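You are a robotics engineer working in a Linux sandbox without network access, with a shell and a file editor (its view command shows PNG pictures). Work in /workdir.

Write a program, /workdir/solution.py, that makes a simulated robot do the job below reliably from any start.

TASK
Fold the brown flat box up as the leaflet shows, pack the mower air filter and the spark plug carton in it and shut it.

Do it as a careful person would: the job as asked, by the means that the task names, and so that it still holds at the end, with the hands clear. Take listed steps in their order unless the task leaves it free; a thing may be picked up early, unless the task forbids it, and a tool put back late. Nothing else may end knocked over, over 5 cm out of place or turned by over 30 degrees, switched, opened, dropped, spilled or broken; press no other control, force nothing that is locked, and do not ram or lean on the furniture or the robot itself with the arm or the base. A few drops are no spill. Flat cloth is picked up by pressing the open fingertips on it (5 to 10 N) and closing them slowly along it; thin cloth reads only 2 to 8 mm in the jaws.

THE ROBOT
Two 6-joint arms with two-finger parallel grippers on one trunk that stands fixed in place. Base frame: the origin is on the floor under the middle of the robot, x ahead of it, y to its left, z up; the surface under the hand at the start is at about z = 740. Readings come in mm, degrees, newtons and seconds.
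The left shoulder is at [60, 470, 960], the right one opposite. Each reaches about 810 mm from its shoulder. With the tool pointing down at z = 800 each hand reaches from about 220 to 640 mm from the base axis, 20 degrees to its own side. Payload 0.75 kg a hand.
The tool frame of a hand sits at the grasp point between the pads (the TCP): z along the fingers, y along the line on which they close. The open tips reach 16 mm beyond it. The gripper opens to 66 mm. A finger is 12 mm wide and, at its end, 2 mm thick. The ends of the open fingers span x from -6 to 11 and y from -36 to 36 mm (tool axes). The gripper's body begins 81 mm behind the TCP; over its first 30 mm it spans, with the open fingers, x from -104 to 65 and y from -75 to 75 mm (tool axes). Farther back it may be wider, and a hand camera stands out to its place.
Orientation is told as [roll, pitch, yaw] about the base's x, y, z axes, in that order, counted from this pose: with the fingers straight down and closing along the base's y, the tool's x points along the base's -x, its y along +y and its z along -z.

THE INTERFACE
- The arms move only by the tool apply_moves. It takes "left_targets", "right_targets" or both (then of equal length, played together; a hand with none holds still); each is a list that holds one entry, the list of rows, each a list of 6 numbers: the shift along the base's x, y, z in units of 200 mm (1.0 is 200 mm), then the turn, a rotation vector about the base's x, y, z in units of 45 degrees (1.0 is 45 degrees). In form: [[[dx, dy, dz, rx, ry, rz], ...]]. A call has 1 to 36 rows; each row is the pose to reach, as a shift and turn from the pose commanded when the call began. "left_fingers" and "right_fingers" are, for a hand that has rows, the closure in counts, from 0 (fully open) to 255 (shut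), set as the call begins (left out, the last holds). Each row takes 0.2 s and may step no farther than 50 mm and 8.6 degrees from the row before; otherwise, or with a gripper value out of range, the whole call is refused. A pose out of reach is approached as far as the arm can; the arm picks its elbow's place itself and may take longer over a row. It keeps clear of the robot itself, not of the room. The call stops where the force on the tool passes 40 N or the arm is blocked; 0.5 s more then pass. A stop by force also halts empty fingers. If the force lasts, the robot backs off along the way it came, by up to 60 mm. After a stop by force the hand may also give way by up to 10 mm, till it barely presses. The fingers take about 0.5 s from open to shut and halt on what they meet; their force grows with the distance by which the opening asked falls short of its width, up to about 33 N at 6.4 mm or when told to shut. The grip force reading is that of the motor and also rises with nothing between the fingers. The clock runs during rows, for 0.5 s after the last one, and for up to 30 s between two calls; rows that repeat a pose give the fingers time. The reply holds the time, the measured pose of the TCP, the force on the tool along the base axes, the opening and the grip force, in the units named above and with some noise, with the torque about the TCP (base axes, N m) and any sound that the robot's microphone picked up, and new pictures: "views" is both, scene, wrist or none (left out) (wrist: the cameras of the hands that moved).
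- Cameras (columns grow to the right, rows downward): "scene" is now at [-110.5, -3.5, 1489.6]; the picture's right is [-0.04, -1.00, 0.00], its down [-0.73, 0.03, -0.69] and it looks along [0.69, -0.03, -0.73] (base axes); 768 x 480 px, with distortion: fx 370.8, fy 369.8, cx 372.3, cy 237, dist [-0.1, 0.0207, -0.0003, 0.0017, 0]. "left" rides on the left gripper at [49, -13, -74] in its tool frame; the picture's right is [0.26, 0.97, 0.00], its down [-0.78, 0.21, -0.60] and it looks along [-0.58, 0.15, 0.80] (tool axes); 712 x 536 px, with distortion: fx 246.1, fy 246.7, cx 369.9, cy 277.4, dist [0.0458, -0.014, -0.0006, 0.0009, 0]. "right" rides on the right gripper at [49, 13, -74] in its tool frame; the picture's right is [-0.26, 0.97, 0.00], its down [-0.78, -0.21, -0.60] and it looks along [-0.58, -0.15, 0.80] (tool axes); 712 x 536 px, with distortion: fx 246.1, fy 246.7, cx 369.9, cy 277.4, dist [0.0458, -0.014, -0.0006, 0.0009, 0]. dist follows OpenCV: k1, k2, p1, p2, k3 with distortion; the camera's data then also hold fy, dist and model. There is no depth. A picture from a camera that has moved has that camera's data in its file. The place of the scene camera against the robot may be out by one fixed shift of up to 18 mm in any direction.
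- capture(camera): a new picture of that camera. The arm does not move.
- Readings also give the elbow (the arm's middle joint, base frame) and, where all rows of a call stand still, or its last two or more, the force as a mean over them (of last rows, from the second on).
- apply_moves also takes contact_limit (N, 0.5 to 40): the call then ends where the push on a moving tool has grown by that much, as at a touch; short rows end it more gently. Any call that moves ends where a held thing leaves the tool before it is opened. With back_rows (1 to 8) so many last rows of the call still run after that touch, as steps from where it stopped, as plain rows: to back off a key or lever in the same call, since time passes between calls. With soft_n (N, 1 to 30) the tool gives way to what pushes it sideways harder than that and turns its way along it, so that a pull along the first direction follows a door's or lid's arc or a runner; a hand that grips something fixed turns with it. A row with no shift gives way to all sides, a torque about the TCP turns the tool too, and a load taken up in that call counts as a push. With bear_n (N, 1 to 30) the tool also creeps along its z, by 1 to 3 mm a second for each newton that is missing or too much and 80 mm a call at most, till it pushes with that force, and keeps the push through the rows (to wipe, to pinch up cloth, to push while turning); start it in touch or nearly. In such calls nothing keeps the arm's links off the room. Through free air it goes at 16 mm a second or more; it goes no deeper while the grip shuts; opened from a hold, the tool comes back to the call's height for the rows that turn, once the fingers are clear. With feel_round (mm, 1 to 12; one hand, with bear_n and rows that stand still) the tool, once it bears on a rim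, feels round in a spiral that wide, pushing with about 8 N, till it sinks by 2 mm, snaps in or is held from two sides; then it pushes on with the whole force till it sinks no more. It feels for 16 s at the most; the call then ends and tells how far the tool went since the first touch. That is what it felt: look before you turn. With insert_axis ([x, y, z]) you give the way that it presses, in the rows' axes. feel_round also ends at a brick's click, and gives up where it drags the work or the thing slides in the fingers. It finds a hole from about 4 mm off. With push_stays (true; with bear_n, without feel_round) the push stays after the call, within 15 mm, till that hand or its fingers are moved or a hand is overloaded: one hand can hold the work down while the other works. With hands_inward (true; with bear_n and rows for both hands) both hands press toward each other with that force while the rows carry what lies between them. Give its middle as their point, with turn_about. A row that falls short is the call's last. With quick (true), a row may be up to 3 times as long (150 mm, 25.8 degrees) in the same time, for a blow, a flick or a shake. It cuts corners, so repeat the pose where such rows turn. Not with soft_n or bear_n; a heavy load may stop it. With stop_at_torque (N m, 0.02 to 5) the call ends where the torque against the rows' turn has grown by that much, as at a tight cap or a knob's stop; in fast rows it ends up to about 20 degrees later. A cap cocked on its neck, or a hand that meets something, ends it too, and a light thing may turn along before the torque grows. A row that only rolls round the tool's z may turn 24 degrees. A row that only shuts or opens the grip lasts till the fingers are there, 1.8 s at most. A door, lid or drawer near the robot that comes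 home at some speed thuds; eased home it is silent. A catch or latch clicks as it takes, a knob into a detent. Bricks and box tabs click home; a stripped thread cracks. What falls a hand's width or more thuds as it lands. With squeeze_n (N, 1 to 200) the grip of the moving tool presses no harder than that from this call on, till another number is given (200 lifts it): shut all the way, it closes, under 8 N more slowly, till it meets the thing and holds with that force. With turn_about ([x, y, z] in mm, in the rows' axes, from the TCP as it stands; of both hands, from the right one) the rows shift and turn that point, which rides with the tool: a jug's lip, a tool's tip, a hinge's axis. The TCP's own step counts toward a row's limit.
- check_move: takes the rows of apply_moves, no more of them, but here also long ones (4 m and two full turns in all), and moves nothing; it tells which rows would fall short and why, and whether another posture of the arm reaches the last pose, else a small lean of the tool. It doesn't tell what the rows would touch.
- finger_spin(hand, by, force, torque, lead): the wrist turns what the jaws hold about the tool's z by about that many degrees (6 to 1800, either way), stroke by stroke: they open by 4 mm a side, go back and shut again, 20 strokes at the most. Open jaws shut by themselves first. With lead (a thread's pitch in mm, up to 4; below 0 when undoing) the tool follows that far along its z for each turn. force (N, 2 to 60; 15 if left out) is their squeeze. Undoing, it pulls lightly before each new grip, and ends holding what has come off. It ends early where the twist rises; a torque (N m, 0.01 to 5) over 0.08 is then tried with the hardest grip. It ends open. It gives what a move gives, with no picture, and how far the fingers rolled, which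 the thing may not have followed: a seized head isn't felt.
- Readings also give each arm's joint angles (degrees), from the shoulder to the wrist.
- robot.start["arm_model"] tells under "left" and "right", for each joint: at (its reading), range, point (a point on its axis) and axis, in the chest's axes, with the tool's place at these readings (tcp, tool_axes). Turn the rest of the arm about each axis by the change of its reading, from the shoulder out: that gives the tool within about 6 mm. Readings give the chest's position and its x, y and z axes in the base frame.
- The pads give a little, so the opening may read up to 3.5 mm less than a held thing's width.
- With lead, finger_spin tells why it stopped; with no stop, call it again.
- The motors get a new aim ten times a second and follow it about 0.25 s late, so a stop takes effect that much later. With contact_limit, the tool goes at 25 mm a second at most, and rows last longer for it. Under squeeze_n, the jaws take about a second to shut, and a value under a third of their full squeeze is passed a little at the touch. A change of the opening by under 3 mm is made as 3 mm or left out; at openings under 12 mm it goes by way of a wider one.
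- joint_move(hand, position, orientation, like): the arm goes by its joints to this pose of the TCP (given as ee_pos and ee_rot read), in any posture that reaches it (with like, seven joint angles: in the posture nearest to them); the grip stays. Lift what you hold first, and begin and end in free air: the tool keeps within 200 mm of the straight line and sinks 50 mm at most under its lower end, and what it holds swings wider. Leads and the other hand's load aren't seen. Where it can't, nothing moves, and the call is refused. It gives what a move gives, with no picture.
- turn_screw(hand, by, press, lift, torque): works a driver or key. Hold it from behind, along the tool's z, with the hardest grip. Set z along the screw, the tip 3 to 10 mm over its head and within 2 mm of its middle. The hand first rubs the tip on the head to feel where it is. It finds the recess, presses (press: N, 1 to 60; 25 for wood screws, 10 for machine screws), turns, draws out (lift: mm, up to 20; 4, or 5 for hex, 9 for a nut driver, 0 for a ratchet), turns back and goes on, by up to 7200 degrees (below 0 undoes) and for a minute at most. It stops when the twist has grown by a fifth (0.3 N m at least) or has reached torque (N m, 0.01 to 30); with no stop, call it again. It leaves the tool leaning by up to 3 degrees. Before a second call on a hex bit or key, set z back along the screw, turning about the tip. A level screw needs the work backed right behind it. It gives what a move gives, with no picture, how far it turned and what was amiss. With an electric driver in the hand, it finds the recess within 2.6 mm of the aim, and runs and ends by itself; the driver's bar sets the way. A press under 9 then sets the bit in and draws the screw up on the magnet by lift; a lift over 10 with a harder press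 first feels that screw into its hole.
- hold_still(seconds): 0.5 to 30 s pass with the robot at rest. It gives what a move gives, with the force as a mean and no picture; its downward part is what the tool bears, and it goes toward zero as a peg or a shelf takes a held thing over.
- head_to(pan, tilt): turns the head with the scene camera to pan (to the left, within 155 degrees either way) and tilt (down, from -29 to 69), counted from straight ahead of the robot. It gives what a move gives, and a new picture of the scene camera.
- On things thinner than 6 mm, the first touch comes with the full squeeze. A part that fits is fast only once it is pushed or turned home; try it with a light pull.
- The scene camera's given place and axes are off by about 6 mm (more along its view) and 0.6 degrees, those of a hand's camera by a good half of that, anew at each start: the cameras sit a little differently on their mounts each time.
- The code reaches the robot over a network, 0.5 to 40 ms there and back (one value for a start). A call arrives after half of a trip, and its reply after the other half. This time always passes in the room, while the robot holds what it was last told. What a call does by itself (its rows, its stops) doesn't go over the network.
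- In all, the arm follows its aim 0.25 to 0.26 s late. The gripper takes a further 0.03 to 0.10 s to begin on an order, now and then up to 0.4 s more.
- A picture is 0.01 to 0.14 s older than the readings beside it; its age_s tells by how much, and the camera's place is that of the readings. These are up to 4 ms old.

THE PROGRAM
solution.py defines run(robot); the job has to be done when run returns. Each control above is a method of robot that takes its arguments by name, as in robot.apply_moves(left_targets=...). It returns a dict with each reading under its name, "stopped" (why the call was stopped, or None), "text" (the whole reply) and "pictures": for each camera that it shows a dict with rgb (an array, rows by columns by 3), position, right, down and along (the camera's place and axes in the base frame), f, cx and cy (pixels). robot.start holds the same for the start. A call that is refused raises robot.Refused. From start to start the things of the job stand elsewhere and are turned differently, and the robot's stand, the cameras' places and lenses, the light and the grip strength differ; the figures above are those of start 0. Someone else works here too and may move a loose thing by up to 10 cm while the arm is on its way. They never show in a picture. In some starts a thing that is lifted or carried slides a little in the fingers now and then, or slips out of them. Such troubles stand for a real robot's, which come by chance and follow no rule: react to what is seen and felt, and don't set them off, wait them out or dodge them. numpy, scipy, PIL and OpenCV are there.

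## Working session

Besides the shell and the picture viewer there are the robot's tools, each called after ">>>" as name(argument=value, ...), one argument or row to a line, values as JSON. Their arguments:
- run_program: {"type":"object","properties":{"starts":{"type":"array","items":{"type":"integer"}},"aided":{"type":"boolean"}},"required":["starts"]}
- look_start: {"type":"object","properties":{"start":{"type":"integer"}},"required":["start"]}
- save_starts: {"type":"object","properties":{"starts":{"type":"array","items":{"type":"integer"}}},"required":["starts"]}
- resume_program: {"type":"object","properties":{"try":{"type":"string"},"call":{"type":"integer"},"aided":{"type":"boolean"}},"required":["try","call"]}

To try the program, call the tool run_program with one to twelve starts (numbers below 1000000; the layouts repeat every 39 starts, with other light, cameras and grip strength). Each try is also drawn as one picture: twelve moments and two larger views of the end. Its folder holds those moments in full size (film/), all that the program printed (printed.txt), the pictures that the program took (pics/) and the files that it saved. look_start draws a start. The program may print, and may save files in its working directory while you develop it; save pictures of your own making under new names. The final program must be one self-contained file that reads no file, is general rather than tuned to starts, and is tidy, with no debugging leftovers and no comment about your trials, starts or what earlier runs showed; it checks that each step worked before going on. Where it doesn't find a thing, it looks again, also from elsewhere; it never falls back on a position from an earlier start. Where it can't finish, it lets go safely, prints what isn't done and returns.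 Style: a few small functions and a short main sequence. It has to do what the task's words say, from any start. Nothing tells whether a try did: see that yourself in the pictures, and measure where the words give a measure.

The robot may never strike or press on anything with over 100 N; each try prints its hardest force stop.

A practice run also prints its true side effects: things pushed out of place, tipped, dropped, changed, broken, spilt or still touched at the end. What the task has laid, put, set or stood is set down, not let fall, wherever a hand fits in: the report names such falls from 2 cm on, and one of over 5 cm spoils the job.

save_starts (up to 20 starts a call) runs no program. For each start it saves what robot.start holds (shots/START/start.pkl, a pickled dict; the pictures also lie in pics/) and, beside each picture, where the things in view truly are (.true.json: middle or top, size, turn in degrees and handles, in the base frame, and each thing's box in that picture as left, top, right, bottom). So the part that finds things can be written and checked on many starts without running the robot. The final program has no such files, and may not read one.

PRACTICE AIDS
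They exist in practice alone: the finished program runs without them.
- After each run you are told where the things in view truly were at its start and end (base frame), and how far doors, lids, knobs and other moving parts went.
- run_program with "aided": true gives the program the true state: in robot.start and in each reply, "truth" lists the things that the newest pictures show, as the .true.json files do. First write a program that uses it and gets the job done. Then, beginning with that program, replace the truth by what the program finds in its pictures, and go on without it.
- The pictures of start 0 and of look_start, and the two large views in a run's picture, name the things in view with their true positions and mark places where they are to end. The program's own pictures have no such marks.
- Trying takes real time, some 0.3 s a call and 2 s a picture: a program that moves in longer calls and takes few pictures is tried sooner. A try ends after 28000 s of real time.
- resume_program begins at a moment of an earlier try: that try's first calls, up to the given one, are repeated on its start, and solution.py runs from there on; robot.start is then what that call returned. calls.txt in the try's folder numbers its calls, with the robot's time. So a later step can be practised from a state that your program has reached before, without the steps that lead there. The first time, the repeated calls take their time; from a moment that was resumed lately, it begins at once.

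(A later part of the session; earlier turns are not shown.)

View /workdir/tmp/v.png

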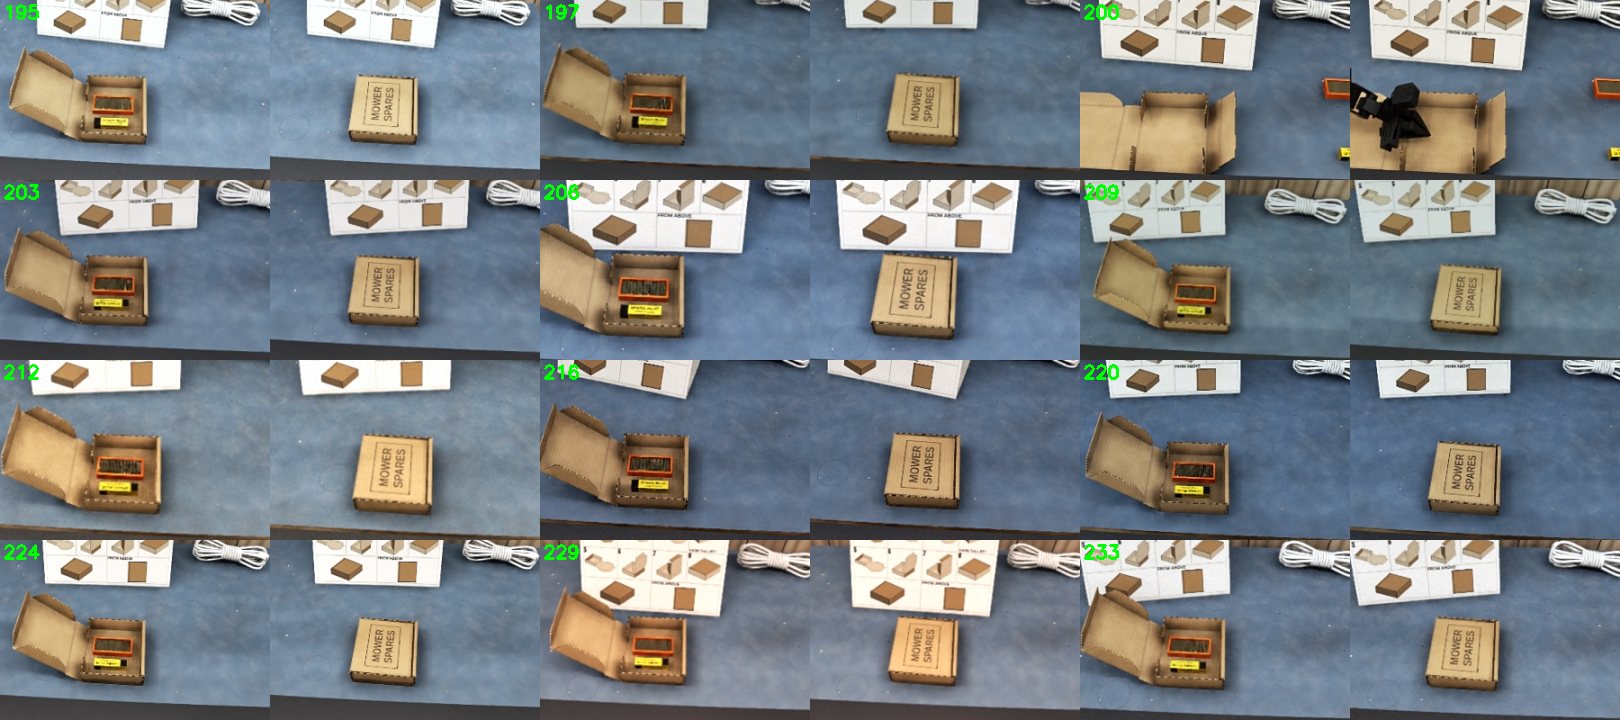

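View /workdir/runs/075_start200/film.png

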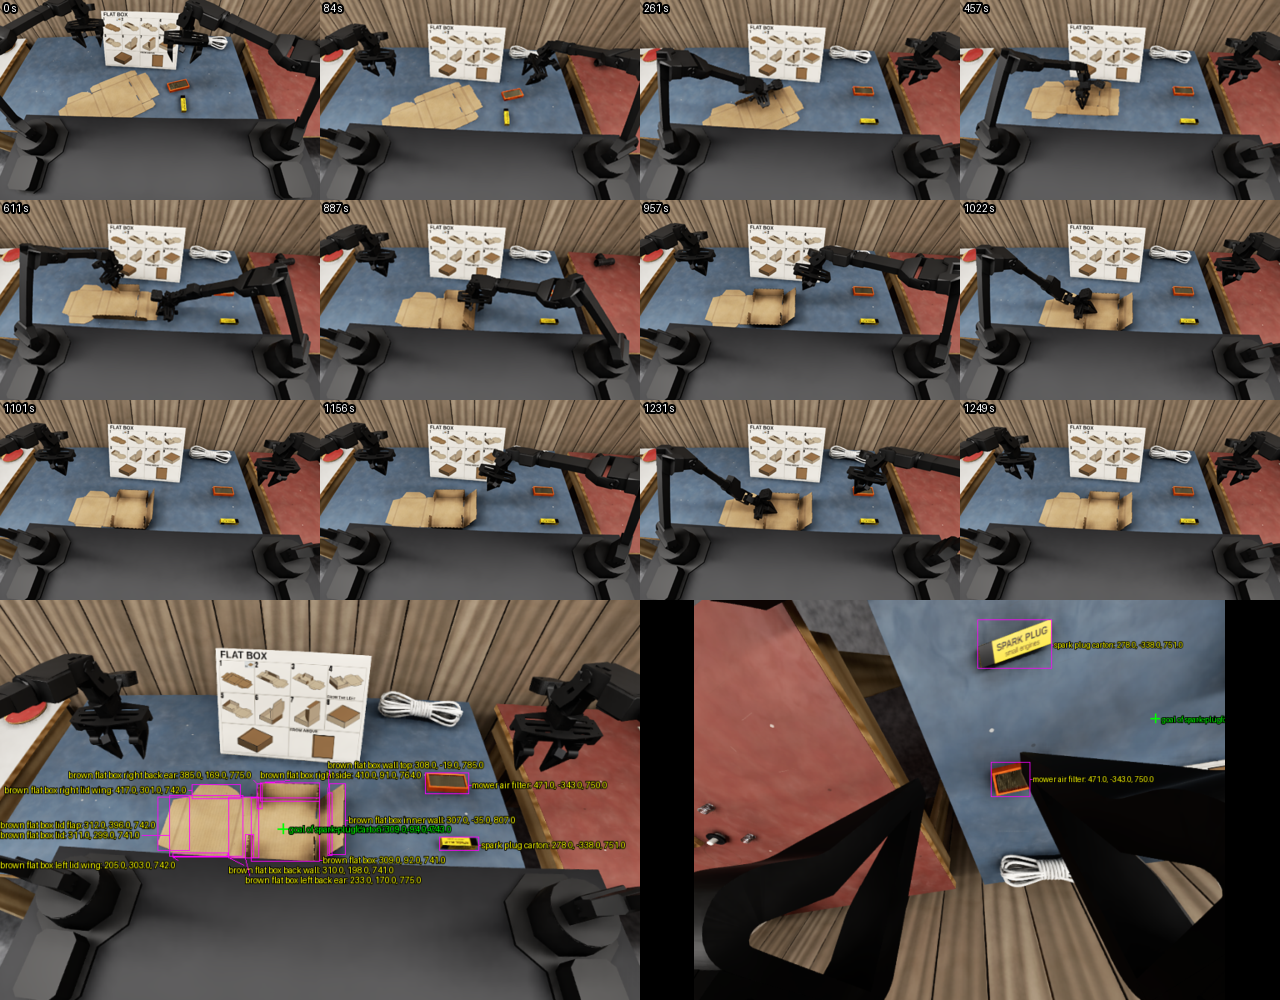

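```bash
cd /workdir; cat src/d_cal.py src/g_front.py; tail -120 runs/075_start200/calls.txt | cut -c1-160; ls runs/075_start200/pics | grep png | tail -30
```

```text
# ---------------------------------------------------------------- finding the box and getting to know the arms

def survey_pose(rig, hand, lean, swing, roll):
    """A tool pose from which the hand's camera sees the flat box, leaning less where the wrist would be straight."""
    middle = apply(rig.belief.box(), [0, 20 + 50 * SIDE[hand], 0])
    heading = unit((middle - shoulder(hand)) * [1, 1, 0])
    across = np.cross(Z, heading)
    pointing = turn(heading, swing * SIDE[hand]) @ turn(across, -lean) @ -Z
    frame = tool_frame(pointing, turn(Z, roll * SIDE[hand]) @ across)
    sight = frame[:3, :3] @ unit([-0.25, 0, 1])
    place = middle - sight * 130 / -sight[2]
    place[0] = np.clip(place[0], 290 + 120 * pointing[0], 440)
    while (joints := inverse(hand, shifted(frame, place))) is None or joints[2] < 40:
        place = place + unit((shoulder(hand) - place) * [0.3, 1, 0]) * 10
    if lean > 0 and (joints[4] < 28 or abs(joints[3]) > 80):
        return survey_pose(rig, hand, lean - 5, swing, roll)
    return shifted(frame, place)


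def calibrate(rig, hand):
    """Learns an arm's zero errors and its camera's mount from pictures of the flat box."""
    shift = mount_shift(rig.view(hand))
    if shift is not None:
        rig.belief.expect(hand + ' mount', [*shift, 0, 0, 0], [0.7, 0.7, 1.0, 0.25, 0.25, 0.25])
    suited = 0
    for count, angles in enumerate(((10, 0, 20), (45, 25, -50), (20, -25, 70), (35, 0, 0), (0, 15, -20))):
        rig.swing(hand, survey_pose(rig, hand, *angles))
        views = [rig.view(hand)]
        rig.belief.update(views, (38, 24, 12, 6, 3, 3) if count < 3 else (12, 6, 3, 3))
        suited += rig.belief.suits(views)
    rig.park(hand)
    return suited >= 3


def survey(rig):
    """Finds the flat box and learns the arms' and cameras' errors from it. It must lie still all the while."""
    belief = rig.belief
    rig.park(*SIDE)
    for pan, tilt in ((3, 54), (3, 52), (15, 54), (-10, 48)):
        belief.forget()
        view = View('scene', rig.robot.head_to(pan=pan, tilt=tilt))
        place = search_box(view, view.pose, {})
        if place is None:
            continue
        belief.expect('box', place, [20, 20, 4])
        belief.update([view], (28, 18, 12, 7, 7))
        if all(calibrate(rig, hand) and belief.suits([rig.view('scene')]) for hand in SIDE):
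            for key in ('left joints', 'left mount', 'right joints', 'right mount'):
                belief.expect(key, belief[key], belief.SURE)
            return
    raise Trouble('the flat box is not found')


def refit(belief, views, choices):
    """Fits the box to pictures, choosing among the given angles for some creases; says whether the result suits."""
    belief.scan(views, choices, 3.5, 7)
    belief.scan(views, {name: belief[name] + np.arange(-5, 6, 2.5) for name in choices}, 1.5, 4)
    belief.update(views, (4, 3, 3))
    return belief.suits(views)


def watch(rig, hand=None, choices=None):
    """Follows the box with the scene camera and a hand's camera. If it is not where it was, searches the table."""
    belief, choices = rig.belief, choices or {}
    known = belief.x.copy(), belief.cov.copy()
    for attempt in range(3):
        views = [rig.view(camera) for camera in ('scene', hand) if camera]
        for search in (False, True):
            belief.x, belief.cov = (part.copy() for part in known)
            if search:
                place = search_box(views[0], belief.camera(views[0]), belief.folds())
                belief.expect('box', belief['box'] if place is None else place, [8, 8, 3])
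            if refit(belief, views, choices):
                return
        belief.x, belief.cov = (part.copy() for part in known)
        if hand:
            rig.move(hand, between(rig.arms[hand].goal(), home(hand), 0.4 + 0.6 * attempt))
    raise Trouble('the box is not found again')


# ---------------------------------------------------------------- rolling the front wall over the ears

def from_front(rig, point, local=PAD, lean=45.0):
    """The right tool's pose, leaning out over the front wall, with one of its points at a point of the box's frame."""
    return rig.belief.box() @ placed(tool_frame([0, sind(lean), -cosd(lean)], Y), local, point)


def spanning(rig, upper, lower):
    """The right tool's pose and opening that put its fingertips on two points of the box's frame."""
    _, across, up = upper - lower
    lean = max(np.degrees(np.arctan2(up, across)), 0)
    opening = across / cosd(lean)
    rig.right.contact = tip(opening, 1)
    return from_front(rig, upper, PAD + Y * opening / 2, lean), opening


def on_inner_wall(front, roll, inset):
    """A point on the inner wall's outer face, `inset` from its edge, at these angles of the front wall and of the
    two creases above it together."""
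    rim = np.clip(roll - 13, roll / 2, 93)
    return on_card('inner', -184.7 + inset, front=front, rim=rim, inner=roll - rim)


def watch_front(rig, choices=None):
    rig.swing('right', from_front(rig, [0, -170, 150], lean=20))
    watch(rig, 'right', choices)


def raise_front(rig):
    """The left hand tips the box up by its far wall, so that the right hand's lower finger gets under the inner
    wall's edge. With the box pressed down again, that finger lifts the front wall."""
    def at(angle, radius=88.0):
        return from_front(rig, [60, -81.5 - radius * cosd(angle), 3 + radius * sind(angle)], PAD - Y * 12, 50)

    grip, rig.left.contact = far_wall_grip(rig), PAD
    if take_wall(rig, 'left', grip):
        rig.swing('right', raised(at(2, 125)), at(2, 125), fingers=24, settle=1.5)
        rig.move('left', shifted(grip, Z * 28), speed=8, free=False)
        rig.move('right', at(3), speed=6, free=False)
        rig.move('left', grip, speed=8, press=18)
        rig.move('right', *map(at, range(10, 95, 12)), speed=8, free=False)
        rig.wait(10)
        rig.move('right', at(75), at(55), at(45, 130), speed=15, free=False)
        rig.move('left', grip, free=False)
    leave_wall(rig, 'left')
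    watch_front(rig, {'front': np.arange(0, 71, 5)})


def straddle(rig, front, roll, inset, press=0.0):
    """Backs the front wall with the right hand's lower finger while the upper one bears on the inner wall.
    Returns how far the hand stays above that pose."""
    tool, opening = spanning(rig, on_inner_wall(front, roll, inset), on_card('front', -115, front=front) - Y)
    rig.move('right', tool, fingers=opening, squeeze_n=200, speed=7, free=False, press=press)
    return (rig.right.tool() - tool)[2, 3]


def push_over(rig, wide=53.0):
    """Pushes the front wall upright and the inner wall over the ears. The first push creases the rim, but drives the
    ears in; they are let spring back against the front wall before the inner wall is pressed past them."""
    def at(point, lean=55):
        return from_front(rig, point, PAD + Y * wide / 2, lean)

    rig.move('right', at([0, -185, 110]), at([0, -185, 50]), fingers=wide, speed=18, settle=2.0)
    rig.move('right', *[at(on_inner_wall(front, 40, 17), 52 + front / 7) for front in (25, 40, 55, 70, 86)],
             speed=8, free=False)
    for roll, press in ((60, 6), (85, 10)):
        straddle(rig, 86, roll, 17, press)
    for front in (88, 85, 90, 87):
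        for angle in (76, front):
            straddle(rig, angle, 46, 12)
        for roll, inset, press in ((78, 26, 10), (100, 38, 24), (104, 16, 12), (125, 12, 12)):
            above = straddle(rig, front, roll, inset, press)
            if press > 20:
                rig.wait(6)
        if above < 8:
            break
        straddle(rig, front - 5, 90, 15, 5)
    rig.lift_off('left')
    rig.move('left', raised(rig.left.goal()))
    rig.park('left')
    for roll in (138, 152):
        if straddle(rig, 90, roll, 5, 3) > 4:
            straddle(rig, 90, roll, 5, 10)


def seat_inner_wall(rig):
    """Squeezes the roll, rocks it until the tabs have slid along the bottom, and presses it down.
    Says whether the inner wall came to lie against the ears."""
    arm, box = rig.right, rig.belief.box()
    arm.contact, middle = PAD, [0, -78, 15]
    rig.move('right', from_front(rig, middle, lean=0), fingers=0, speed=6, press=3)
    for lean in (8, -3) * 6:
        if arm.opening < 9.5:
            break
        rig.move('right', from_front(rig, middle, lean=lean), speed=6, press=4)
    rig.move('right', from_front(rig, middle, lean=0), speed=6, press=4)
    rig.move('right', arm.goal(), **bearing(25))
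    rig.wait(2)
    rolled = arm.opening < 11
    rig.move('right', arm.goal(), free=False)
    arm.restart()
    rig.move('right', arm.goal(), fingers=40, free=False)
    rig.belief.expect('box', rig.belief['box'] + Y * (apply(inv(box) @ arm.tool(), PAD) - middle), [3, 3, 1])
    rig.lift_off('right', 100)
    return rolled


def press_rim(rig, x=0.0):
    """Presses on the rolled wall with the flank of the shut fingers; their tips would dig into the card."""
    rig.bear('right', from_front(rig, [x, -66, 51], lean=50), PAD, 22, 0)


def roll_front(rig):
    """Raises the front wall and rolls it over the ears, until both tabs have clicked into their slots."""
    rig.clicks = 0
    for _ in range(8):
        slide_box(rig, 310, 95)
        if rig.belief['front'] < 35:
            raise_front(rig)
            continue
        hold_down(rig, 'left', (0, 35), 45, 20)
        watch_front(rig)
        push_over(rig)
        rolled = seat_inner_wall(rig)
        for name, angle in (('front', 89), ('rim', 82), ('inner', 97), ('front ear+', 90), ('front ear-', 90)):
            rig.belief.expect(name, angle, 1.5)
        for x in (0, 45, -30) if rolled else ():
            watch_front(rig, {name: (84, 89) for name in ('side+', 'side-')})
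            if rig.clicks >= 2:
                return rig.park('right')
            press_rim(rig, x)
            rig.lift_off('right')
        watch_front(rig, {'front': (45, 55, 70, 89), 'rim': (30, 55, 80), 'inner': (10, 45, 99)})
        rig.park('right')
    raise Trouble("the inner wall's tabs do not click home")
478 1007.0 s apply_moves
479 1008.8 s apply_moves
480 1009.7 s apply_moves
481 1013.7 s apply_moves
482 1013.7 s capture
483 1013.8 s capture
484 1017.5 s apply_moves
485 1017.5 s capture
486 1017.6 s capture
487 1021.9 s apply_moves
488 1021.9 s capture
489 1022.0 s capture
490 1028.8 s apply_moves
491 1029.7 s apply_moves
492 1034.1 s apply_moves
493 1035.8 s apply_moves
494 1038.0 s apply_moves
495 1041.3 s apply_moves
496 1043.1 s apply_moves
497 1045.2 s apply_moves
498 1046.6 s apply_moves
499 1053.1 s hold_still
500 1055.7 s apply_moves
501 1057.6 s apply_moves
502 1059.8 s apply_moves
503 1061.7 s apply_moves
504 1067.1 s apply_moves
505 1068.7 s apply_moves
506 1069.8 s apply_moves
507 1071.2 s apply_moves
508 1072.3 s apply_moves
509 1073.7 s apply_moves
510 1074.6 s apply_moves
511 1076.4 s apply_moves
512 1078.9 s hold_still
513 1080.8 s apply_moves
514 1081.8 s apply_moves
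515 1084.9 s apply_moves
516 1087.3 s apply_moves
517 1087.3 s capture
518 1087.4 s capture
519 1094.0 s apply_moves
520 1094.1 s capture
521 1094.2 s capture
522 1101.3 s apply_moves
523 1101.3 s capture
524 1101.4 s capture
525 1110.8 s apply_moves
526 1112.3 s apply_moves
527 1113.3 s apply_moves
528 1114.2 s apply_moves
529 1115.2 s apply_moves
530 1116.3 s apply_moves
531 1118.1 s apply_moves
532 1120.2 s apply_moves
533 1123.0 s apply_moves
534 1123.0 s capture
535 1123.1 s capture
536 1130.1 s apply_moves
537 1130.2 s capture
538 1130.2 s capture
539 1137.4 s apply_moves
540 1137.5 s capture
541 1137.5 s capture
542 1144.5 s apply_moves
543 1146.0 s apply_moves
544 1147.0 s apply_moves
545 1147.9 s apply_moves
546 1148.9 s apply_moves
547 1150.0 s apply_moves
548 1151.8 s apply_moves
549 1153.9 s apply_moves
550 1156.5 s apply_moves
551 1156.5 s capture
552 1156.6 s capture
553 1161.5 s apply_moves
554 1163.1 s apply_moves
555 1164.0 s apply_moves
556 1165.4 s apply_moves
557 1167.1 s apply_moves
558 1169.3 s apply_moves
559 1172.0 s apply_moves
560 1172.1 s capture
561 1172.2 s capture
562 1186.8 s apply_moves
563 1191.7 s apply_moves
564 1193.3 s apply_moves
565 1194.2 s apply_moves
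566 1196.8 s apply_moves
567 1197.7 s apply_moves
568 1199.9 s apply_moves
569 1201.8 s apply_moves
570 1201.9 s capture
571 1202.0 s capture
572 1206.0 s apply_moves
573 1206.0 s capture
574 1206.1 s capture
575 1210.9 s apply_moves
576 1211.0 s capture
577 1211.0 s capture
578 1217.4 s apply_moves
579 1219.0 s apply_moves
580 1220.1 s apply_moves
581 1221.8 s apply_moves
582 1222.8 s apply_moves
583 1226.8 s apply_moves
584 1226.8 s capture
585 1226.9 s capture
586 1230.9 s apply_moves
587 1231.0 s capture
588 1231.0 s capture
589 1235.5 s apply_moves
590 1235.5 s capture
591 1235.6 s capture
592 1237.8 s apply_moves
593 1238.8 s apply_moves
594 1242.3 s apply_moves
595 1247.5 s apply_moves
596 1248.4 s apply_moves
597 1249.4 s apply_moves
529_scene.png
530_right.png
559_scene.png
560_right.png
562_scene.png
563_right.png
565_scene.png
566_right.png
576_scene.png
577_right.png
579_scene.png
580_right.png
582_scene.png
583_right.png
593_scene.png
594_right.png
602_scene.png
603_right.png
612_scene.png
613_left.png
615_scene.png
616_left.png
618_scene.png
619_left.png
626_scene.png
627_right.png
629_scene.png
630_right.png
632_scene.png
633_right.png
```

```bash
cd /workdir; sed -n 110,330p src/b_vis.py; cat dev/wrap.py
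```

```text
def visible_edges(view, camera, folds):
    """The edge points that a camera (pose in the box's frame) sees: their panel, their place on the flat box,
    their pixel, their outward direction in the picture, and whether they belong to the box's outline."""
    points, eye, frames = folded(EDGE_OWNER, EDGE_POINT, folds), camera[:3, 3], panel_frames(folds)
    outward, face = (folded(EDGE_OWNER, EDGE_POINT + step, folds) - points for step in (EDGE_NORMAL, Z))
    along = np.cross(face, outward)
    across = unit(np.cross(along, points - eye))
    across *= np.sign((across * outward).sum(1, keepdims=True))
    lift = np.sign((across * face).sum(1, keepdims=True)) * CARD / 2
    points = points + face * lift
    pixels, depth = view.pixels(camera, points), (points - eye) @ camera[:3, 2:3]
    normals = unit((view.pixels(camera, points + along) - pixels)[:, ::-1] * [1, -1] + 1e-9)
    normals *= np.sign(((view.pixels(camera, points + across) - pixels) * normals).sum(1, keepdims=True))
    margin = across * np.maximum(2.0, 2.5 * depth / view.matrix[0, 0])
    front, _ = first_hits(frames, eye, points - margin)
    behind, past = first_hits(frames, eye, points + margin)
    height, width = view.rgb.shape[:2]
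    good = ((depth[:, 0] > 25) & (pixels > 3).all(1) & (pixels < [width - 4, height - 4]).all(1)
            & (front == EDGE_OWNER) & (behind != EDGE_OWNER) & (past > -2))
    return Edges(*(part[good] for part in (EDGE_OWNER, EDGE_POINT + Z * lift, pixels, normals, behind < 0)))


def peak(slope, best):
    """Sub-pixel place of each row's maximum near the column `best`."""
    rows, best = np.arange(len(best)), np.clip(best, 1, slope.shape[1] - 2)
    low, top, high = slope[rows, best - 1], slope[rows, best], slope[rows, best + 1]
    return best + np.clip(0.5 * (high - low) / np.maximum(2 * top - low - high, 1e-3), -1, 1)


def find_outline(view, edges, reach):
    """How many pixels along each normal the card ends and the table begins (nan where that is not seen)."""
    offsets = np.arange(-reach - 5, reach + 6.0)
    rgb = view.profiles(edges.pixels, edges.normals, offsets)
    signal = rgb[..., 0] - rgb[..., 2]
    slope = signal[:, 4:-6] - signal[:, 6:-4]
    likely = is_card(rgb[:, 2:-8]) & is_table(rgb[:, 8:-2]) & (rgb[:, 10:].sum(-1) > 110)
    score = np.where(likely, slope / (1 + (offsets[5:-5] / reach) ** 2), 0)
    return np.where(score.max(1) > 4, peak(slope, score.argmax(1)) - reach, np.nan)


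def support(view, edges, reach=0):
    """For each edge point and each pixel that it may lie off along its normal, up to `reach`:
    up to 1 where the picture shows an edge, -1 where it contradicts."""
    rgb = view.profiles(edges.pixels, edges.normals, np.arange(-reach - 3, reach + 4))
    warm, light, card, table = warmth(rgb), np.log(rgb.sum(-1) + 30), is_card(rgb), is_table(rgb)
    wrong = table[:, :-6] | np.where(edges.outer[:, None], card[:, 6:], table[:, 6:])
    step = np.abs(light[:, 2:-4] - light[:, 4:-2]) + 3 * np.abs(warm[:, 2:-4] - warm[:, 4:-2])
    return np.where(wrong, -1, np.tanh(step / 0.3) * (card[:, :-6] | card[:, 2:-4]))


def search_box(view, camera, folds, cell=4.0, half=105):
    """Rough x, y and turn of a box that is folded like this, wherever it is in a picture; None if it is not there."""
    rgb, grid = view.plan(camera, TABLE + CARD, cell)
    evidence = np.pad((is_card(rgb) & (rgb.sum(-1) > 150)).astype(np.float32) - is_table(rgb), half)
    frames, eye, best = panel_frames(folds), camera[:3, 3] - [370, 120, TABLE], (0.4, None)
    for yaw in range(-180, 180, 3):
        shape = np.zeros((2 * half + 1,) * 2, np.uint8)
        for name, (_, _, _, outline) in PANELS.items():
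            rays = apply(pose(turn(Z, yaw)) @ frames[name], np.pad(outline, ((0, 0), (0, 1)))) - eye
            corners = (eye - rays * eye[2] / rays[:, 2:])[:, 1::-1] / cell + half
            cv2.fillPoly(shape, [np.round(corners).astype(np.int32)], 1)
        stencil = 2.0 * shape - cv2.dilate(shape, np.ones((7, 7), np.uint8))
        score = cv2.matchTemplate(evidence, stencil.astype(np.float32), cv2.TM_CCORR) / shape.sum()
        if score.max() > best[0]:
            best = (score.max(), [*grid[np.unravel_index(score.argmax(), score.shape)], yaw])
    return best[1]


def finger_outline():
    """Points on the open fingertips' outline in the tool's frame, with the outline's direction and outer side."""
    points = []
    for s in (1, -1):
        points += [([x, s * 33, 16], X, Z) for x in np.linspace(0.8, 6.8, 6)]
        for d in np.linspace(4, 28, 9):
            points.append(([-1.2 - 0.18 * d, s * 33, 16 - d], [-0.18, 0, -1], -X))
            points.append(([8.85 + 0.2 * d, s * (34 + 0.42 * d), 16 - d], [0.2, s * 0.42, -1], X + s * Y))
    return np.array(points, float).transpose(1, 0, 2)


def mount_shift(view):
    """How far a hand's camera sits from its nominal mount, from where it sees the open fingertips; None if unclear."""
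    points, along, outward = finger_outline()
    mount, shift = inv(read_pose(view.reply, view.name)) @ view.pose, np.zeros(3)

    def pixels(shift, extra=0):
        return view.pixels(mount, points + extra - shift)

    for reach in (22, 14, 8, 4, 4):
        start = pixels(shift)
        normals = unit((pixels(shift, along) - start)[:, ::-1] * [1, -1])
        normals *= np.sign(((pixels(shift, outward) - start) * normals).sum(1, keepdims=True))
        light = view.profiles(start, normals, np.arange(-reach - 1, reach + 2)).sum(-1)
        slope = light[:, 2:] - light[:, :-2]
        best = (slope / (light[:, 1:-1] + 100)).argmax(1)
        target = start + normals * (peak(slope, best) - reach)[:, None]
        fit = least_squares(lambda x: np.r_[((pixels(x) - target) * normals).sum(1), x / 6], shift, loss='soft_l1')
        shift = fit.x
    return shift if np.median(np.abs(fit.fun)) < 1.3 else None


class Belief:
    """A Kalman filter over what is only roughly known: the joints' zero errors, the cameras' mounts,
    the box's place on the table and the angles of its creases."""

    SURE = 1e-3
    SPREAD = {'left joints': [1.2] * 3 + [3.0] * 3, 'left mount': [3.0] * 3 + [0.25] * 3,
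              'right joints': [1.2] * 3 + [3.0] * 3, 'right mount': [3.0] * 3 + [0.25] * 3,
              'scene mount': [12.0] * 3 + [0.6] * 3, 'jitter': [0.6] * 3 + [0.15] * 3, 'box': [20.0, 20.0, 4.0],
              **dict.fromkeys(CREASES, [SURE])}

    def __init__(self):
        ends = np.cumsum([len(spread) for spread in self.SPREAD.values()])
        self.at = {key: np.arange(end - len(spread), end) for (key, spread), end in zip(self.SPREAD.items(), ends)}
        self.forget()

    def forget(self):
        self.cov = np.diag(np.concatenate(list(self.SPREAD.values())) ** 2)
        self.x = np.zeros(len(self.cov))

    def __getitem__(self, key):
        values = self.x[self.at[key]]
        return values[0] if len(values) == 1 else values

    def expect(self, key, value, spread):
        """Replaces what is known about a quantity."""
        at = self.at[key]
        self.x[at] = value
        self.cov[at, :] = self.cov[:, at] = 0
        self.cov[at, at] = np.square(spread)

    def box(self, x=None):
        return on_table(*(self.x if x is None else x)[self.at['box']])

    def folds(self, x=None):
        return {name: (self.x if x is None else x)[self.at[name][0]] for name in CREASES}

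    def panel(self, name):
        """The motion from a panel's place in the flat box to its place in the room."""
        return self.box() @ panel_frames(self.folds())[name]

    def camera(self, view, x=None):
        """The true pose of the camera that took a picture."""
        x, name = self.x if x is None else x, view.name
        error = x[self.at[name + ' mount']] + x[self.at['jitter']] * (name != 'scene')
        error = pose(from_rotvec(error[3:]), error[:3])
        if name == 'scene':
            return view.pose @ error
        joints = read_joints(view.reply, name) + x[self.at[name + ' joints']]
        return forward(name, joints) @ error @ inv(read_pose(view.reply, name)) @ view.pose

    def edges(self, view, x):
        return visible_edges(view, inv(self.box(x)) @ self.camera(view, x), self.folds(x))

    def slopes(self, view, x, edges, which):
        """How many pixels the edges move along their normals with some entries of the state x."""
        slopes = np.zeros((len(edges.pixels), len(x)))
        for i in which:
            near = x + np.eye(len(x))[i] * 0.01
            points = folded(edges.owners, edges.flat, self.folds(near))
            pixels = view.pixels(inv(self.box(near)) @ self.camera(view, near), points)
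            slopes[:, i] = ((pixels - edges.pixels) * edges.normals).sum(1) / 0.01
        return slopes

    def suits(self, views):
        """Whether the pictures show the box as it is believed to be."""
        scores = np.concatenate([support(view, self.edges(view, self.x)) for view in views])
        return (scores > 0.4).sum() > max(50, 4 * (scores < 0).sum())

    def votes(self, view, x, shifts):
        """The support that a picture gives to the state x with the box moved by each of the shifts."""
        edges = self.edges(view, x)
        slopes = self.slopes(view, x, edges, self.at['box'])[:, self.at['box']]
        scores = gaussian_filter1d(support(view, edges, 60), 0.6 if view.name == 'scene' else 1.2)
        columns = np.clip(shifts @ slopes.T + 60.5, 0, 120).astype(int)
        return scores[np.arange(len(scores)), columns].sum(1)

    def scan(self, views, choices, step, count):
        """Tries the given angles on some creases, with the box moved and turned by up to `count` steps each way,
        and expects what suits the pictures best."""
        shifts = np.array(list(itertools.product(range(-count, count + 1), repeat=3))) * [step, step, step / 4]
        which, tried = [self.at[name][0] for name in choices], []
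        for angles in itertools.product(*choices.values()):
            x = self.x.copy()
            x[which] = angles
            merit = sum(self.votes(view, x, shifts) for view in views) - 0.2 * np.linalg.norm(shifts, axis=1)
            tried.append((merit.max() - 0.04 * np.abs(x - self.x).sum(), angles, shifts[merit.argmax()]))
        _, angles, shift = max(tried, key=lambda trial: trial[0])
        self.expect('box', self['box'] + shift, [1.5, 1.5, 0.5])
        for name, angle in zip(choices, angles):
            self.expect(name, angle, 2.5)

    def measure(self, view, x, reach):
        """For the outline's points that a picture shows within `reach` mm of where the state x puts them:
        how many pixels off they are, how that changes with the state, and the reach in pixels."""
        edges = self.edges(view, x)
        distance = np.linalg.norm(self.box(x)[:3, 3] - self.camera(view, x)[:3, 3])
        reach = max(2, round(reach * view.matrix[0, 0] / distance))
        offsets = find_outline(view, edges, reach)
        slopes = self.slopes(view, x, edges, np.flatnonzero(np.diag(self.cov) > 2 * self.SURE ** 2))
        found = edges.outer & ~np.isnan(offsets)
        return offsets[found], slopes[found], np.full(found.sum(), reach)

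    def update(self, views, reaches):
        """Fits the box's outline to pictures, looking ever less far for it."""
        self.expect('jitter', 0.0, self.SPREAD['jitter'])
        prior, x = inv(self.cov), self.x.copy()
        for reach in reaches:
            offsets, slopes, spans = map(np.concatenate, zip(*(self.measure(view, x, reach) for view in views)))
            step = np.zeros(len(x))
            for scale in spans / np.arange(1, 6)[:, None]:
                weight = 1 / (1 + ((offsets - slopes @ step) / scale) ** 2) ** 2 / (scale + 1) ** 2
                information = prior + slopes.T @ (slopes * weight[:, None])
                step = np.linalg.solve(information, slopes.T @ (weight * offsets) + prior @ (self.x - x))
            x = x + step
        self.x, self.cov = x, inv(information)


# ======================= DEV WRAPPER (not part of the final program)
import pickle,traceback,time
np.set_printoptions(precision=1,suppress=True,linewidth=220)
LOG=[];SEEN={};BEL={};TXT=open('log.txt','w');RIG=[]
def note(*a):
    print(*a,file=TXT); TXT.flush()
TN={'right side':'side+','left side':'side-','front wall':'front','wall top':'rim','inner wall':'inner','back wall':'back','lid':'lid','lid flap':'flap',
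 'right front ear':'front ear+','left front ear':'front ear-','right back ear':'back ear+','left back ear':'back ear-','right lid wing':'wing+','left lid wing':'wing-'}
def tfolds(o): return {TN[t['name'][15:]]:t['now'] for t in o.get('truth') or [] if t['name'][15:] in TN}
def tru(o,force=False):
    f=tfolds(o);out=[]
    for t in o.get('truth') or []:
        k={'brown flat box':'B','mower air filter':'F','spark plug carton':'C'}.get(t['name'])
        if k:
            s=f"{k}{[round(v) for v in t['centre']]}{t['yaw']:.0f}"+(f"t{t['tilt']}" if t['tilt'] else '')
            if s!=SEEN.get(k) or (force and k=='B'): out.append(s);SEEN[k]=s
    return ' '.join(out+[f'{k}={f[k]:.1f}' for k in CREASES if k in f and abs(f[k]-SEEN.get(k,0))>0.5 and not SEEN.update({k:f[k]})])
def told(rig,hand,done):
    arm=rig.arms[hand];C=rig.belief.box();T=inv(C)@arm.tool();G=inv(C)@arm.goal()
    tips=apply(T,[PAD-Y*arm.opening/2,PAD+Y*arm.opening/2]).round()
    note(' ',hand[0],*(tips if arm.opening>1 else tips[:1]),'e',(T-G)[:3,3].round(),'P',round(arm.press),'F',(np.array(rig.reply[hand+'_contact_force'])@C[:3,:3]).round(),'w',arm.opening,*(['g',round(g)] if (g:=rig.reply[hand+'_grasp_force'])>3 and arm.opening>.5 else []),'t',round(rig.reply['clock']),tru(rig.reply))
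def patch(owner,name,after):
    f=getattr(owner,name) if owner else globals()[name]
    def g(*a,**k):
        r=f(*a,**k);after(r,*a,**k);return r
    setattr(owner,name,g) if owner else globals().update({name:g})
patch(Rig,'move',lambda r,rig,hand,*a,**k:told(rig,hand,r))
def _take(r,rig,reply):
    if reply.get('stopped'): note('STOP',reply['stopped'][:150])
    if 'out of reach' in reply['text']: note('STOP reach',[l for l in reply['text'].splitlines() if 'out of reach' in l])
    if reply.get('heard'): note('HEARD',reply['heard'])
patch(Rig,'take',_take)
def keep(views,belief,**extra):
    ids=[]
    for v in views:
        old=[i for i,e in enumerate(LOG) if e['id'] is v.reply]
        e=dict(id=v.reply,camera=v.name,after=(belief.x.copy(),belief.cov.copy()),**extra)
        if old: e['before']=LOG[old[0]].get('before');LOG[old[0]]=e
        else: LOG.append(e)
        ids.append(old[0] if old else len(LOG)-1)
    return ids
_refit=refit
def refit(belief,views,choices):
    before=(belief.x.copy(),belief.cov.copy());t0=time.process_time()
    r=_refit(belief,views,choices);sc=[support(v,belief.edges(v,belief.x)) for v in views]
    note('LOOK',keep(views,belief,before=before,choices=choices),'ok' if r else 'BAD',*[f'{(s>.4).sum()}/{(s<0).sum()}' for s in sc],belief['box'],' '.join(f'{k}={v:.0f}' for k,v in belief.folds().items() if (k in choices or abs(v-BEL.get(k,0))>1.5) and not BEL.update({k:v})),'| TRUE',tru(views[0].reply,True),tru(views[-1].reply),
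        *[f'!!{k}={a:.0f}' for k,a in {**tfolds(views[0].reply),**tfolds(views[-1].reply)}.items() if abs(a-belief[k])>6],f'cpu {time.process_time()-t0:.1f}')
    return r
def _fit(r,view,camera,item):
    note('ITEM',keep([view],RIG[0].belief,item=item.name,place=r),view.name,item.name,None if r is None else (r[:2,3],round(np.degrees(np.arctan2(r[1,0],r[0,0])))),'| TRUE',*[(t['centre'],t['yaw']) for t in view.reply.get('truth') or [] if t['name'].endswith(item.name)])
patch(None,'fit_item',_fit)
patch(None,'calibrate',lambda r,rig,hand:note('CAL',hand,r,rig.belief[hand+' joints'],rig.belief[hand+' mount'],rig.belief['box'],tru(rig.reply,True)))
def peek(rig,camera='scene',tag=''):
    v=rig.view(camera);note('PEEK',keep([v],rig.belief),tag,tru(v.reply))
def save_state(rig,name):
    d=dict(clock=rig.reply['clock'],x=rig.belief.x,cov=rig.belief.cov,arms={h:{k:v for k,v in a.__dict__.items() if k!='belief'} for h,a in rig.arms.items()})
    pickle.dump(d,open(f'state_{rig.robot.n+rig.robot.base}.pkl','wb'));note('STATE before',name,'call',rig.robot.n+rig.robot.base,'clock',rig.reply['clock'],'real',round(time.time()-T0))
def load_state(rig,run,call):
    import glob
    d=pickle.load(open(glob.glob(f'/workdir/runs/{run}*/state_{call}.pkl')[0],'rb'));rig.robot.base=call
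    rig.belief.x,rig.belief.cov=d['x'],d['cov']
    for h,a in rig.arms.items(): a.__dict__.update(d['arms'][h])
def auto(rig):
    import glob
    best=min(((sum(np.abs(d['arms'][h]['joints']-a.joints).sum() for h,a in rig.arms.items()),-int(f.split('state_')[1][:-4]) if abs(d.get('clock',1e9)-rig.reply['clock'])<.2 else 0,f) for f in sorted(glob.glob('/workdir/runs/*/state_*.pkl')) if f.split('/')[3]>='057' and 'x' in (d:=pickle.load(open(f,'rb')))))
    note('RESUME',best);load_state(rig,best[2].split('/')[3],int(best[2].split('state_')[1][:-4]))
def marked(name):
    f=globals()[name]
    def g(rig,*a,**k):
        save_state(rig,name+' '+' '.join(str(getattr(x,'name',x)) for x in a if isinstance(x,(str,int,float,Item))));return f(rig,*a,**k)
    g.__name__=name;globals()[name]=g
for _n in 'slide_box turn_box pinch fold_ear raise_front push_over seat_inner_wall lift_lid carry tip_lid tuck_flap'.split()+[s.__name__ for s in STEPS]: marked(_n)
STEPS=[globals()[s.__name__] for s in STEPS]
class Counted:
    def __init__(s,r): s.r=r;s.n=s.base=0;s.start=r.start;s.Refused=r.Refused
    def __getattr__(s,k):
        f=getattr(s.r,k)
        def g(*a,**kw):
            s.n+=1;return f(*a,**kw)
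        return g
def dump():
    out=[]
    for e in LOG:
        o=dict(e['id']);p=dict(o['pictures'][e['camera']]);p['rgb']=cv2.imencode('.png',np.ascontiguousarray(p['rgb']))[1];o['pictures']={e['camera']:p}
        out.append({**e,'id':None,'reply':o})
    pickle.dump(out,open('log.pkl','wb'))
def steps(rig,first,last=None):
    for step in STEPS[STEPS.index(first):None if last is None else STEPS.index(last)+1]: step(rig)
def run(robot):
    global T0;T0=time.time()
    rig=Rig(Counted(robot));RIG[:]=[rig]
    try: main(rig);note('DONE');print('done')
    except Exception as e:
        note(traceback.format_exc());print('FAILED',repr(e)[:200])
    save_state(rig,'end');peek(rig);dump()
```

```bash
cd /workdir; ls runs/075_start200/pics | grep png | tail -48 | tr '\n' ' '; python3 - <<'E'
import cv2,glob,numpy as np
fs=sorted(glob.glob('/workdir/runs/075_start200/pics/*.png'))
fs=[f for f in fs if 'scene' not in f][-20:]
T=[]
for f in fs:
    im=cv2.resize(cv2.imread(f),(356,268));cv2.putText(im,f.split('/')[-1][:-4],(4,20),0,.7,(0,255,0),2);T.append(im)
cv2.imwrite('/workdir/tmp/v.png',np.vstack([np.hstack(T[i:i+5]) for i in range(0,20,5)]))
E
cat src/f_fold.py
```

```text
466_scene.png 467_right.png 478_scene.png 479_right.png 487_scene.png 488_right.png 498_scene.png 499_right.png 509_scene.png 510_left.png 512_scene.png 513_left.png 515_scene.png 516_left.png 523_scene.png 524_right.png 526_scene.png 527_right.png 529_scene.png 530_right.png 559_scene.png 560_right.png 562_scene.png 563_right.png 565_scene.png 566_right.png 576_scene.png 577_right.png 579_scene.png 580_right.png 582_scene.png 583_right.png 593_scene.png 594_right.png 602_scene.png 603_right.png 612_scene.png 613_left.png 615_scene.png 616_left.png 618_scene.png 619_left.png 626_scene.png 627_right.png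 629_scene.png 630_right.png 632_scene.png 633_right.png 

# ---------------------------------------------------------------- sliding the box and creasing its panels

def leaning(hand, lean):
    """The tool's turn in the box's frame with the jaws across the box and the hand leaning toward its own arm."""
    return tool_frame([0, -SIDE[hand] * sind(lean), -cosd(lean)], SIDE[hand] * X)


def hold_down(rig, hand, point, lean, force):
    """Presses the shut fingers on a point of the box that lies flat on the table."""
    tool = rig.belief.box() @ placed(leaning(hand, lean), PAD, [*point, CARD])
    rig.bear(hand, tool, PAD, force, 0)
    rig.move(hand, tool, **bearing(force))


def face_grip(rig, name, point, pointing, flip):
    """The tool's pose for a grip on both faces of a panel; point and pointing are given in the flat box."""
    return rig.belief.panel(name) @ placed(tool_frame(pointing, flip * Z), PAD, [*point, CARD / 2])


def take_wall(rig, hand, tool):
    """Grips a standing panel by its faces; says whether there is card between the fingers."""
    rig.swing(hand, raised(tool), shifted(tool, -tool[:3, 2] * 30), fingers=26)
    rig.move(hand, tool, settle=1.5)
    rig.move(hand, tool, fingers=0, squeeze_n=25, free=False)
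    return 0.5 < rig.arms[hand].opening < 6


def leave_wall(rig, hand):
    arm = rig.arms[hand]
    rig.move(hand, arm.goal(), fingers=24, free=False)
    away = shifted(arm.goal(), -arm.goal()[:3, 2] * 45)
    rig.move(hand, away, raised(away))


def drag_box(rig, target):
    """Drags the flat box under the left fingertips. That does not turn it."""
    box = rig.belief.box()
    way = (target - box)[:3, 3]
    hold_down(rig, 'left', (np.clip(296 - apply(box, Y * 112)[0], 0, 50), 112), 15, 12)
    rig.move('left', shifted(rig.left.goal(), way), speed=10, **bearing(12))
    rig.belief.expect('box', rig.belief['box'] + way, [3, 3, 2])
    rig.lift_off('left')


def turn_box(rig):
    """Turns the flat box square: each hand in turn drags its end of the box round the other one's fingertips,
    a little too far, as the arms give."""
    box, yaw = rig.belief.box(), rig.belief['box'][2] - 7
    hold_down(rig, 'right', (np.clip(305 - apply(box, -Y * 160)[0], 0, 70), -160), 35, 12)
    hold_down(rig, 'left', (30, 112), 15, 12)
    for hand, pin, share in (('right', rig.left, 0.6), ('left', rig.right, 0.4)):
        motion = about(apply(pin.goal(), PAD), Z, -yaw * share)
        rig.move(hand, motion @ rig.arms[hand].goal(), speed=10, **bearing(12))
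    rig.belief.expect('box', rig.belief['box'] * [1, 1, 0], [3, 3, 2])
    for hand in SIDE:
        rig.lift_off(hand)
    rig.move('left', raised(rig.left.goal(), OVERVIEW))
    rig.park('right')
    watch(rig, 'left')


def far_wall_grip(rig):
    return face_grip(rig, 'side+', (121, 15), [-cosd(15), -sind(15), 0], -1)


def steer_box(rig, target):
    """Takes the box by its far side wall and slides it, square to the robot."""
    box, tool = rig.belief.box(), far_wall_grip(rig)
    if take_wall(rig, 'left', tool):
        rig.move('left', *[between(box, target, share) @ inv(box) @ tool for share in (0.25, 0.5, 0.75, 1)],
                 speed=12, settle=2.0)
        rig.belief.expect('box', [*target[:2, 3], 0], [3, 3, 2])
    leave_wall(rig, 'left')


def slide_box(rig, x, y):
    """Slides the box to a place. It is turned square as soon as it has a wall to be held by."""
    walled = rig.belief['side+'] > 55
    target = on_table(x, y, 0 if walled else rig.belief['box'][2])
    for attempt in itertools.count():
        distance, angle = gap(rig.belief.box(), target)
        if distance < (9 if walled else 18) + 2 * attempt and (angle < 3 + attempt or not walled):
            return
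        if attempt == 5:
            raise Trouble('the box does not slide')
        (steer_box if walled else drag_box)(rig, target)
        rig.move('left', raised(rig.left.goal(), OVERVIEW))
        watch(rig, 'left')


def strayed(rig, place):
    return np.greater(gap(rig.belief.box(), place), (35, 10)).any()


def packing_place(rig):
    return on_table(rig.right.nearest_x(0) + 97, 38, 0)


def fetch_box(rig):
    """Reaches over the raised lid and slides the box back, if it has strayed from where it is packed and shut."""
    if strayed(rig, packing_place(rig)):
        rig.swing('left', raised(far_wall_grip(rig), TABLE + 240))
        slide_box(rig, *packing_place(rig)[:2, 3])
        rig.move('left', raised(rig.left.goal(), TABLE + 240))
        rig.park('left')


def jaw_span(width, inset, lean, angle):
    """The opening at which leaning jaws, whose inner tip stands `inset` inside a crease, hold its panel at an angle."""
    reach = np.linspace(0, width, 50)
    x, z = inset + reach * cosd(angle) + CARD / 2 * sind(angle), reach * sind(angle) - CARD / 2 * (1 + cosd(angle))
    touched = z * cosd(lean) - x * sind(lean) > -2
    return (x * cosd(lean) + z * sind(lean))[touched].max(initial=0)


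def pinch(rig, name, along, width, over, place, attempt):
    """Raises a panel toward the angle `over`: the left hand's inner fingertip holds the card down inside the crease,
    the outer finger bears on the panel's edge, and the hand leans over and shuts. As the hand opens, it draws the box
    back toward its `place`. A low panel is lifted by friction alone, so later attempts use more force. The far side
    rises best if the jaws shut before the hand leans, the others if they shut while it leans; every fourth attempt
    does it the other way."""
    arm, angle = rig.left, max(rig.belief[name], 0)
    flat, low = angle < 5, angle < 18
    inset = min(60 - width, 12) if flat else min(0.92 * width, 57 - width * cosd(angle))
    lean, top = (-2.8, 18) if flat else (-1.0, np.interp(inset, [18, 34], [49, 35]))
    force, extra = 24 if flat or inset > 30 else 21, min(2 * attempt, 6) * low
    shut_first = low and (name == 'side+') != (attempt % 4 == 3)
    squeeze = (16 if flat and not shut_first else 13) + extra / 2
    crease, flip = rig.belief.box() @ crease_frame(name, along), np.sign(crease_frame(name)[:2, 0].sum())
    drift = np.clip(place[:3, 3] - rig.belief.box()[:3, 3], -25, 25)

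    def standing(lean, opening):
        arm.contact = tip(opening, -flip)
        return crease @ placed(tool_frame([sind(lean), 0, -cosd(lean)], flip * X), arm.contact, [-inset - 2, 0, CARD / 2])

    span = jaw_span(width, inset, lean, angle)
    rig.bear('left', standing(lean, min(span + 9, 66)), arm.contact, force + extra, min(span + 9, 66))
    rig.move('left', standing(lean, span), fingers=width + 1 if shut_first else span - 6, squeeze_n=squeeze, speed=3,
             **bearing(force + extra))
    last = jaw_span(width, inset, top, min(over, 124 if inset < 30 else 180)) - 2
    for step in range(9):
        before, upright = arm.opening, lean < top
        lean = min(lean + (21 if flat else 12.5), top)
        opening = max(before - 10, last, jaw_span(width, inset, lean, 85 + lean) if upright else 0)
        if shut_first and step == 0:
            opening = width + 1
        if not rig.move('left', standing(lean, (before + opening) / 2), fingers=opening,
                        squeeze_n=squeeze if upright else 20, speed=8, **bearing(force + extra * (step == 0))):
            force = max(force - 4, 15)
        elif low and (lean == top or arm.opening < opening):
            break
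        elif lean == top and (arm.opening < last + 3 or (arm.opening > before - 2 and not upright)):
            break
    rig.wait(12 if arm.opening < 0.5 * width else 3)
    rig.move('left', standing(lean, arm.opening), **bearing(7))
    for share in (0.33, 0.67, 1.0)[0 if arm.opening < 35 else 2 if lean < 20 else 1:]:
        opening = arm.opening + (66 - arm.opening) * share
        rig.move('left', shifted(standing(lean + (15 - lean) * share, opening), drift * share), fingers=opening,
                 speed=10, **bearing(7))
    rig.belief.expect('box', rig.belief['box'] + drift - crease[:3, 0] * 10, [3, 3, 1])
    rig.lift_off('left', 20)
    upright = shifted(standing(0, 66), drift)
    rig.move('left', raised(upright), raised(shifted(upright, crease[:3, 0] * (inset - 95)), OVERVIEW))


def crease_up(rig, name, along, width, wanted):
    """Pinches a panel up, again and again, until it rests at about `wanted` degrees. The card springs back to 0.6 of
    the angle that it was held at."""
    place, over = rig.belief.box(), wanted / 0.6
    for attempt in itertools.count():
        angle = rig.belief[name]
        if angle >= wanted - 4 - attempt // 6:
            return
        if attempt == 20:
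            raise Trouble(f'the {name} does not stay up')
        if strayed(rig, place):
            slide_box(rig, *place[:2, 3])
        pinch(rig, name, along, width, over, place, attempt)
        watch(rig, 'left', {name: np.arange(0, 116, 5)})
        over += 5 * (angle > 0.7 * wanted)


def fold_ear(rig, name):
    """Takes an ear from above and swings it far into the tray, so that it springs back to a right angle; a front
    ear to a little less, so that it will lie close against the front wall."""
    s, start = (1 if name[-1] == '+' else -1), rig.belief[name]
    end, over = (1, 160) if name.startswith('back') else (-1, 147)
    crease = rig.belief.panel('side' + name[-1]) @ crease_frame(name)

    def arc(tool, first, last):
        angles = np.linspace(first, last, int(abs(last - first) / 10) + 2)
        return [about(crease[:3, 3], -crease[:3, 1], angle - start) @ tool for angle in angles]

    grips = [face_grip(rig, name, (s * 121, end * 110), -s * X, flip) for flip in (1, -1)]
    tool = min(grips, key=lambda tool: abs(inverse('left', arc(tool, start, over / 2)[-1])[5]))
    if take_wall(rig, 'left', tool):
        rig.move('left', *arc(tool, start, over), speed=10, free=False)
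        rig.wait(15)
        rig.move('left', *arc(tool, over, 0.56 * over), speed=10, free=False)
        rig.belief.expect(name, 0.56 * over, 4)
    leave_wall(rig, 'left')
    watch(rig, 'left', {name: np.arange(-15, 116, 5)})


def fold_sides(rig):
    """The box is first brought into reach, but not toward the leaflet behind it. It is turned if the pinching hand
    would have to lean along its own forearm."""
    for _ in range(3):
        x = rig.belief['box'][0]
        depth = apply(rig.belief.box(), EDGE_POINT)[:, 0].max() - x
        slide_box(rig, max(486 - depth, min(x, 345)), 200)
        if rig.belief['box'][2] > -10:
            break
        turn_box(rig)
    crease_up(rig, 'side+', 0, 49.2, 85)
    slide_box(rig, rig.left.nearest_x(200) + 118, 200)
    crease_up(rig, 'side-', 0, 49.2, 85)


def fold_ears(rig):
    slide_box(rig, rig.left.nearest_x(200) + 93, 200)
    for side, x in (('+', -50), ('-', 70)):
        hold_down(rig, 'right', (x, -168), 35, 10)
        for name in ('front ear' + side, 'back ear' + side) * 3:
            if rig.belief[name] < 66:
                fold_ear(rig, name)
        rig.lift_off('right')
    rig.park('right')
    if min(rig.belief[name] for name in CREASES if 'ear' in name) < 66:
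        raise Trouble('an ear does not stay in')


def crease_lid(rig):
    """Raises the wings past a right angle, so that they will clear the sides, and the flap less far, so that it will
    wedge behind the front wall."""
    slide_box(rig, 330, 0)
    crease_up(rig, 'wing+', 221, 41.3, 94)
    slide_box(rig, rig.left.nearest_x(290) + 114, 70)
    crease_up(rig, 'wing-', 221, 41.3, 94)
    crease_up(rig, 'flap', 0, 40.8, 63)
```

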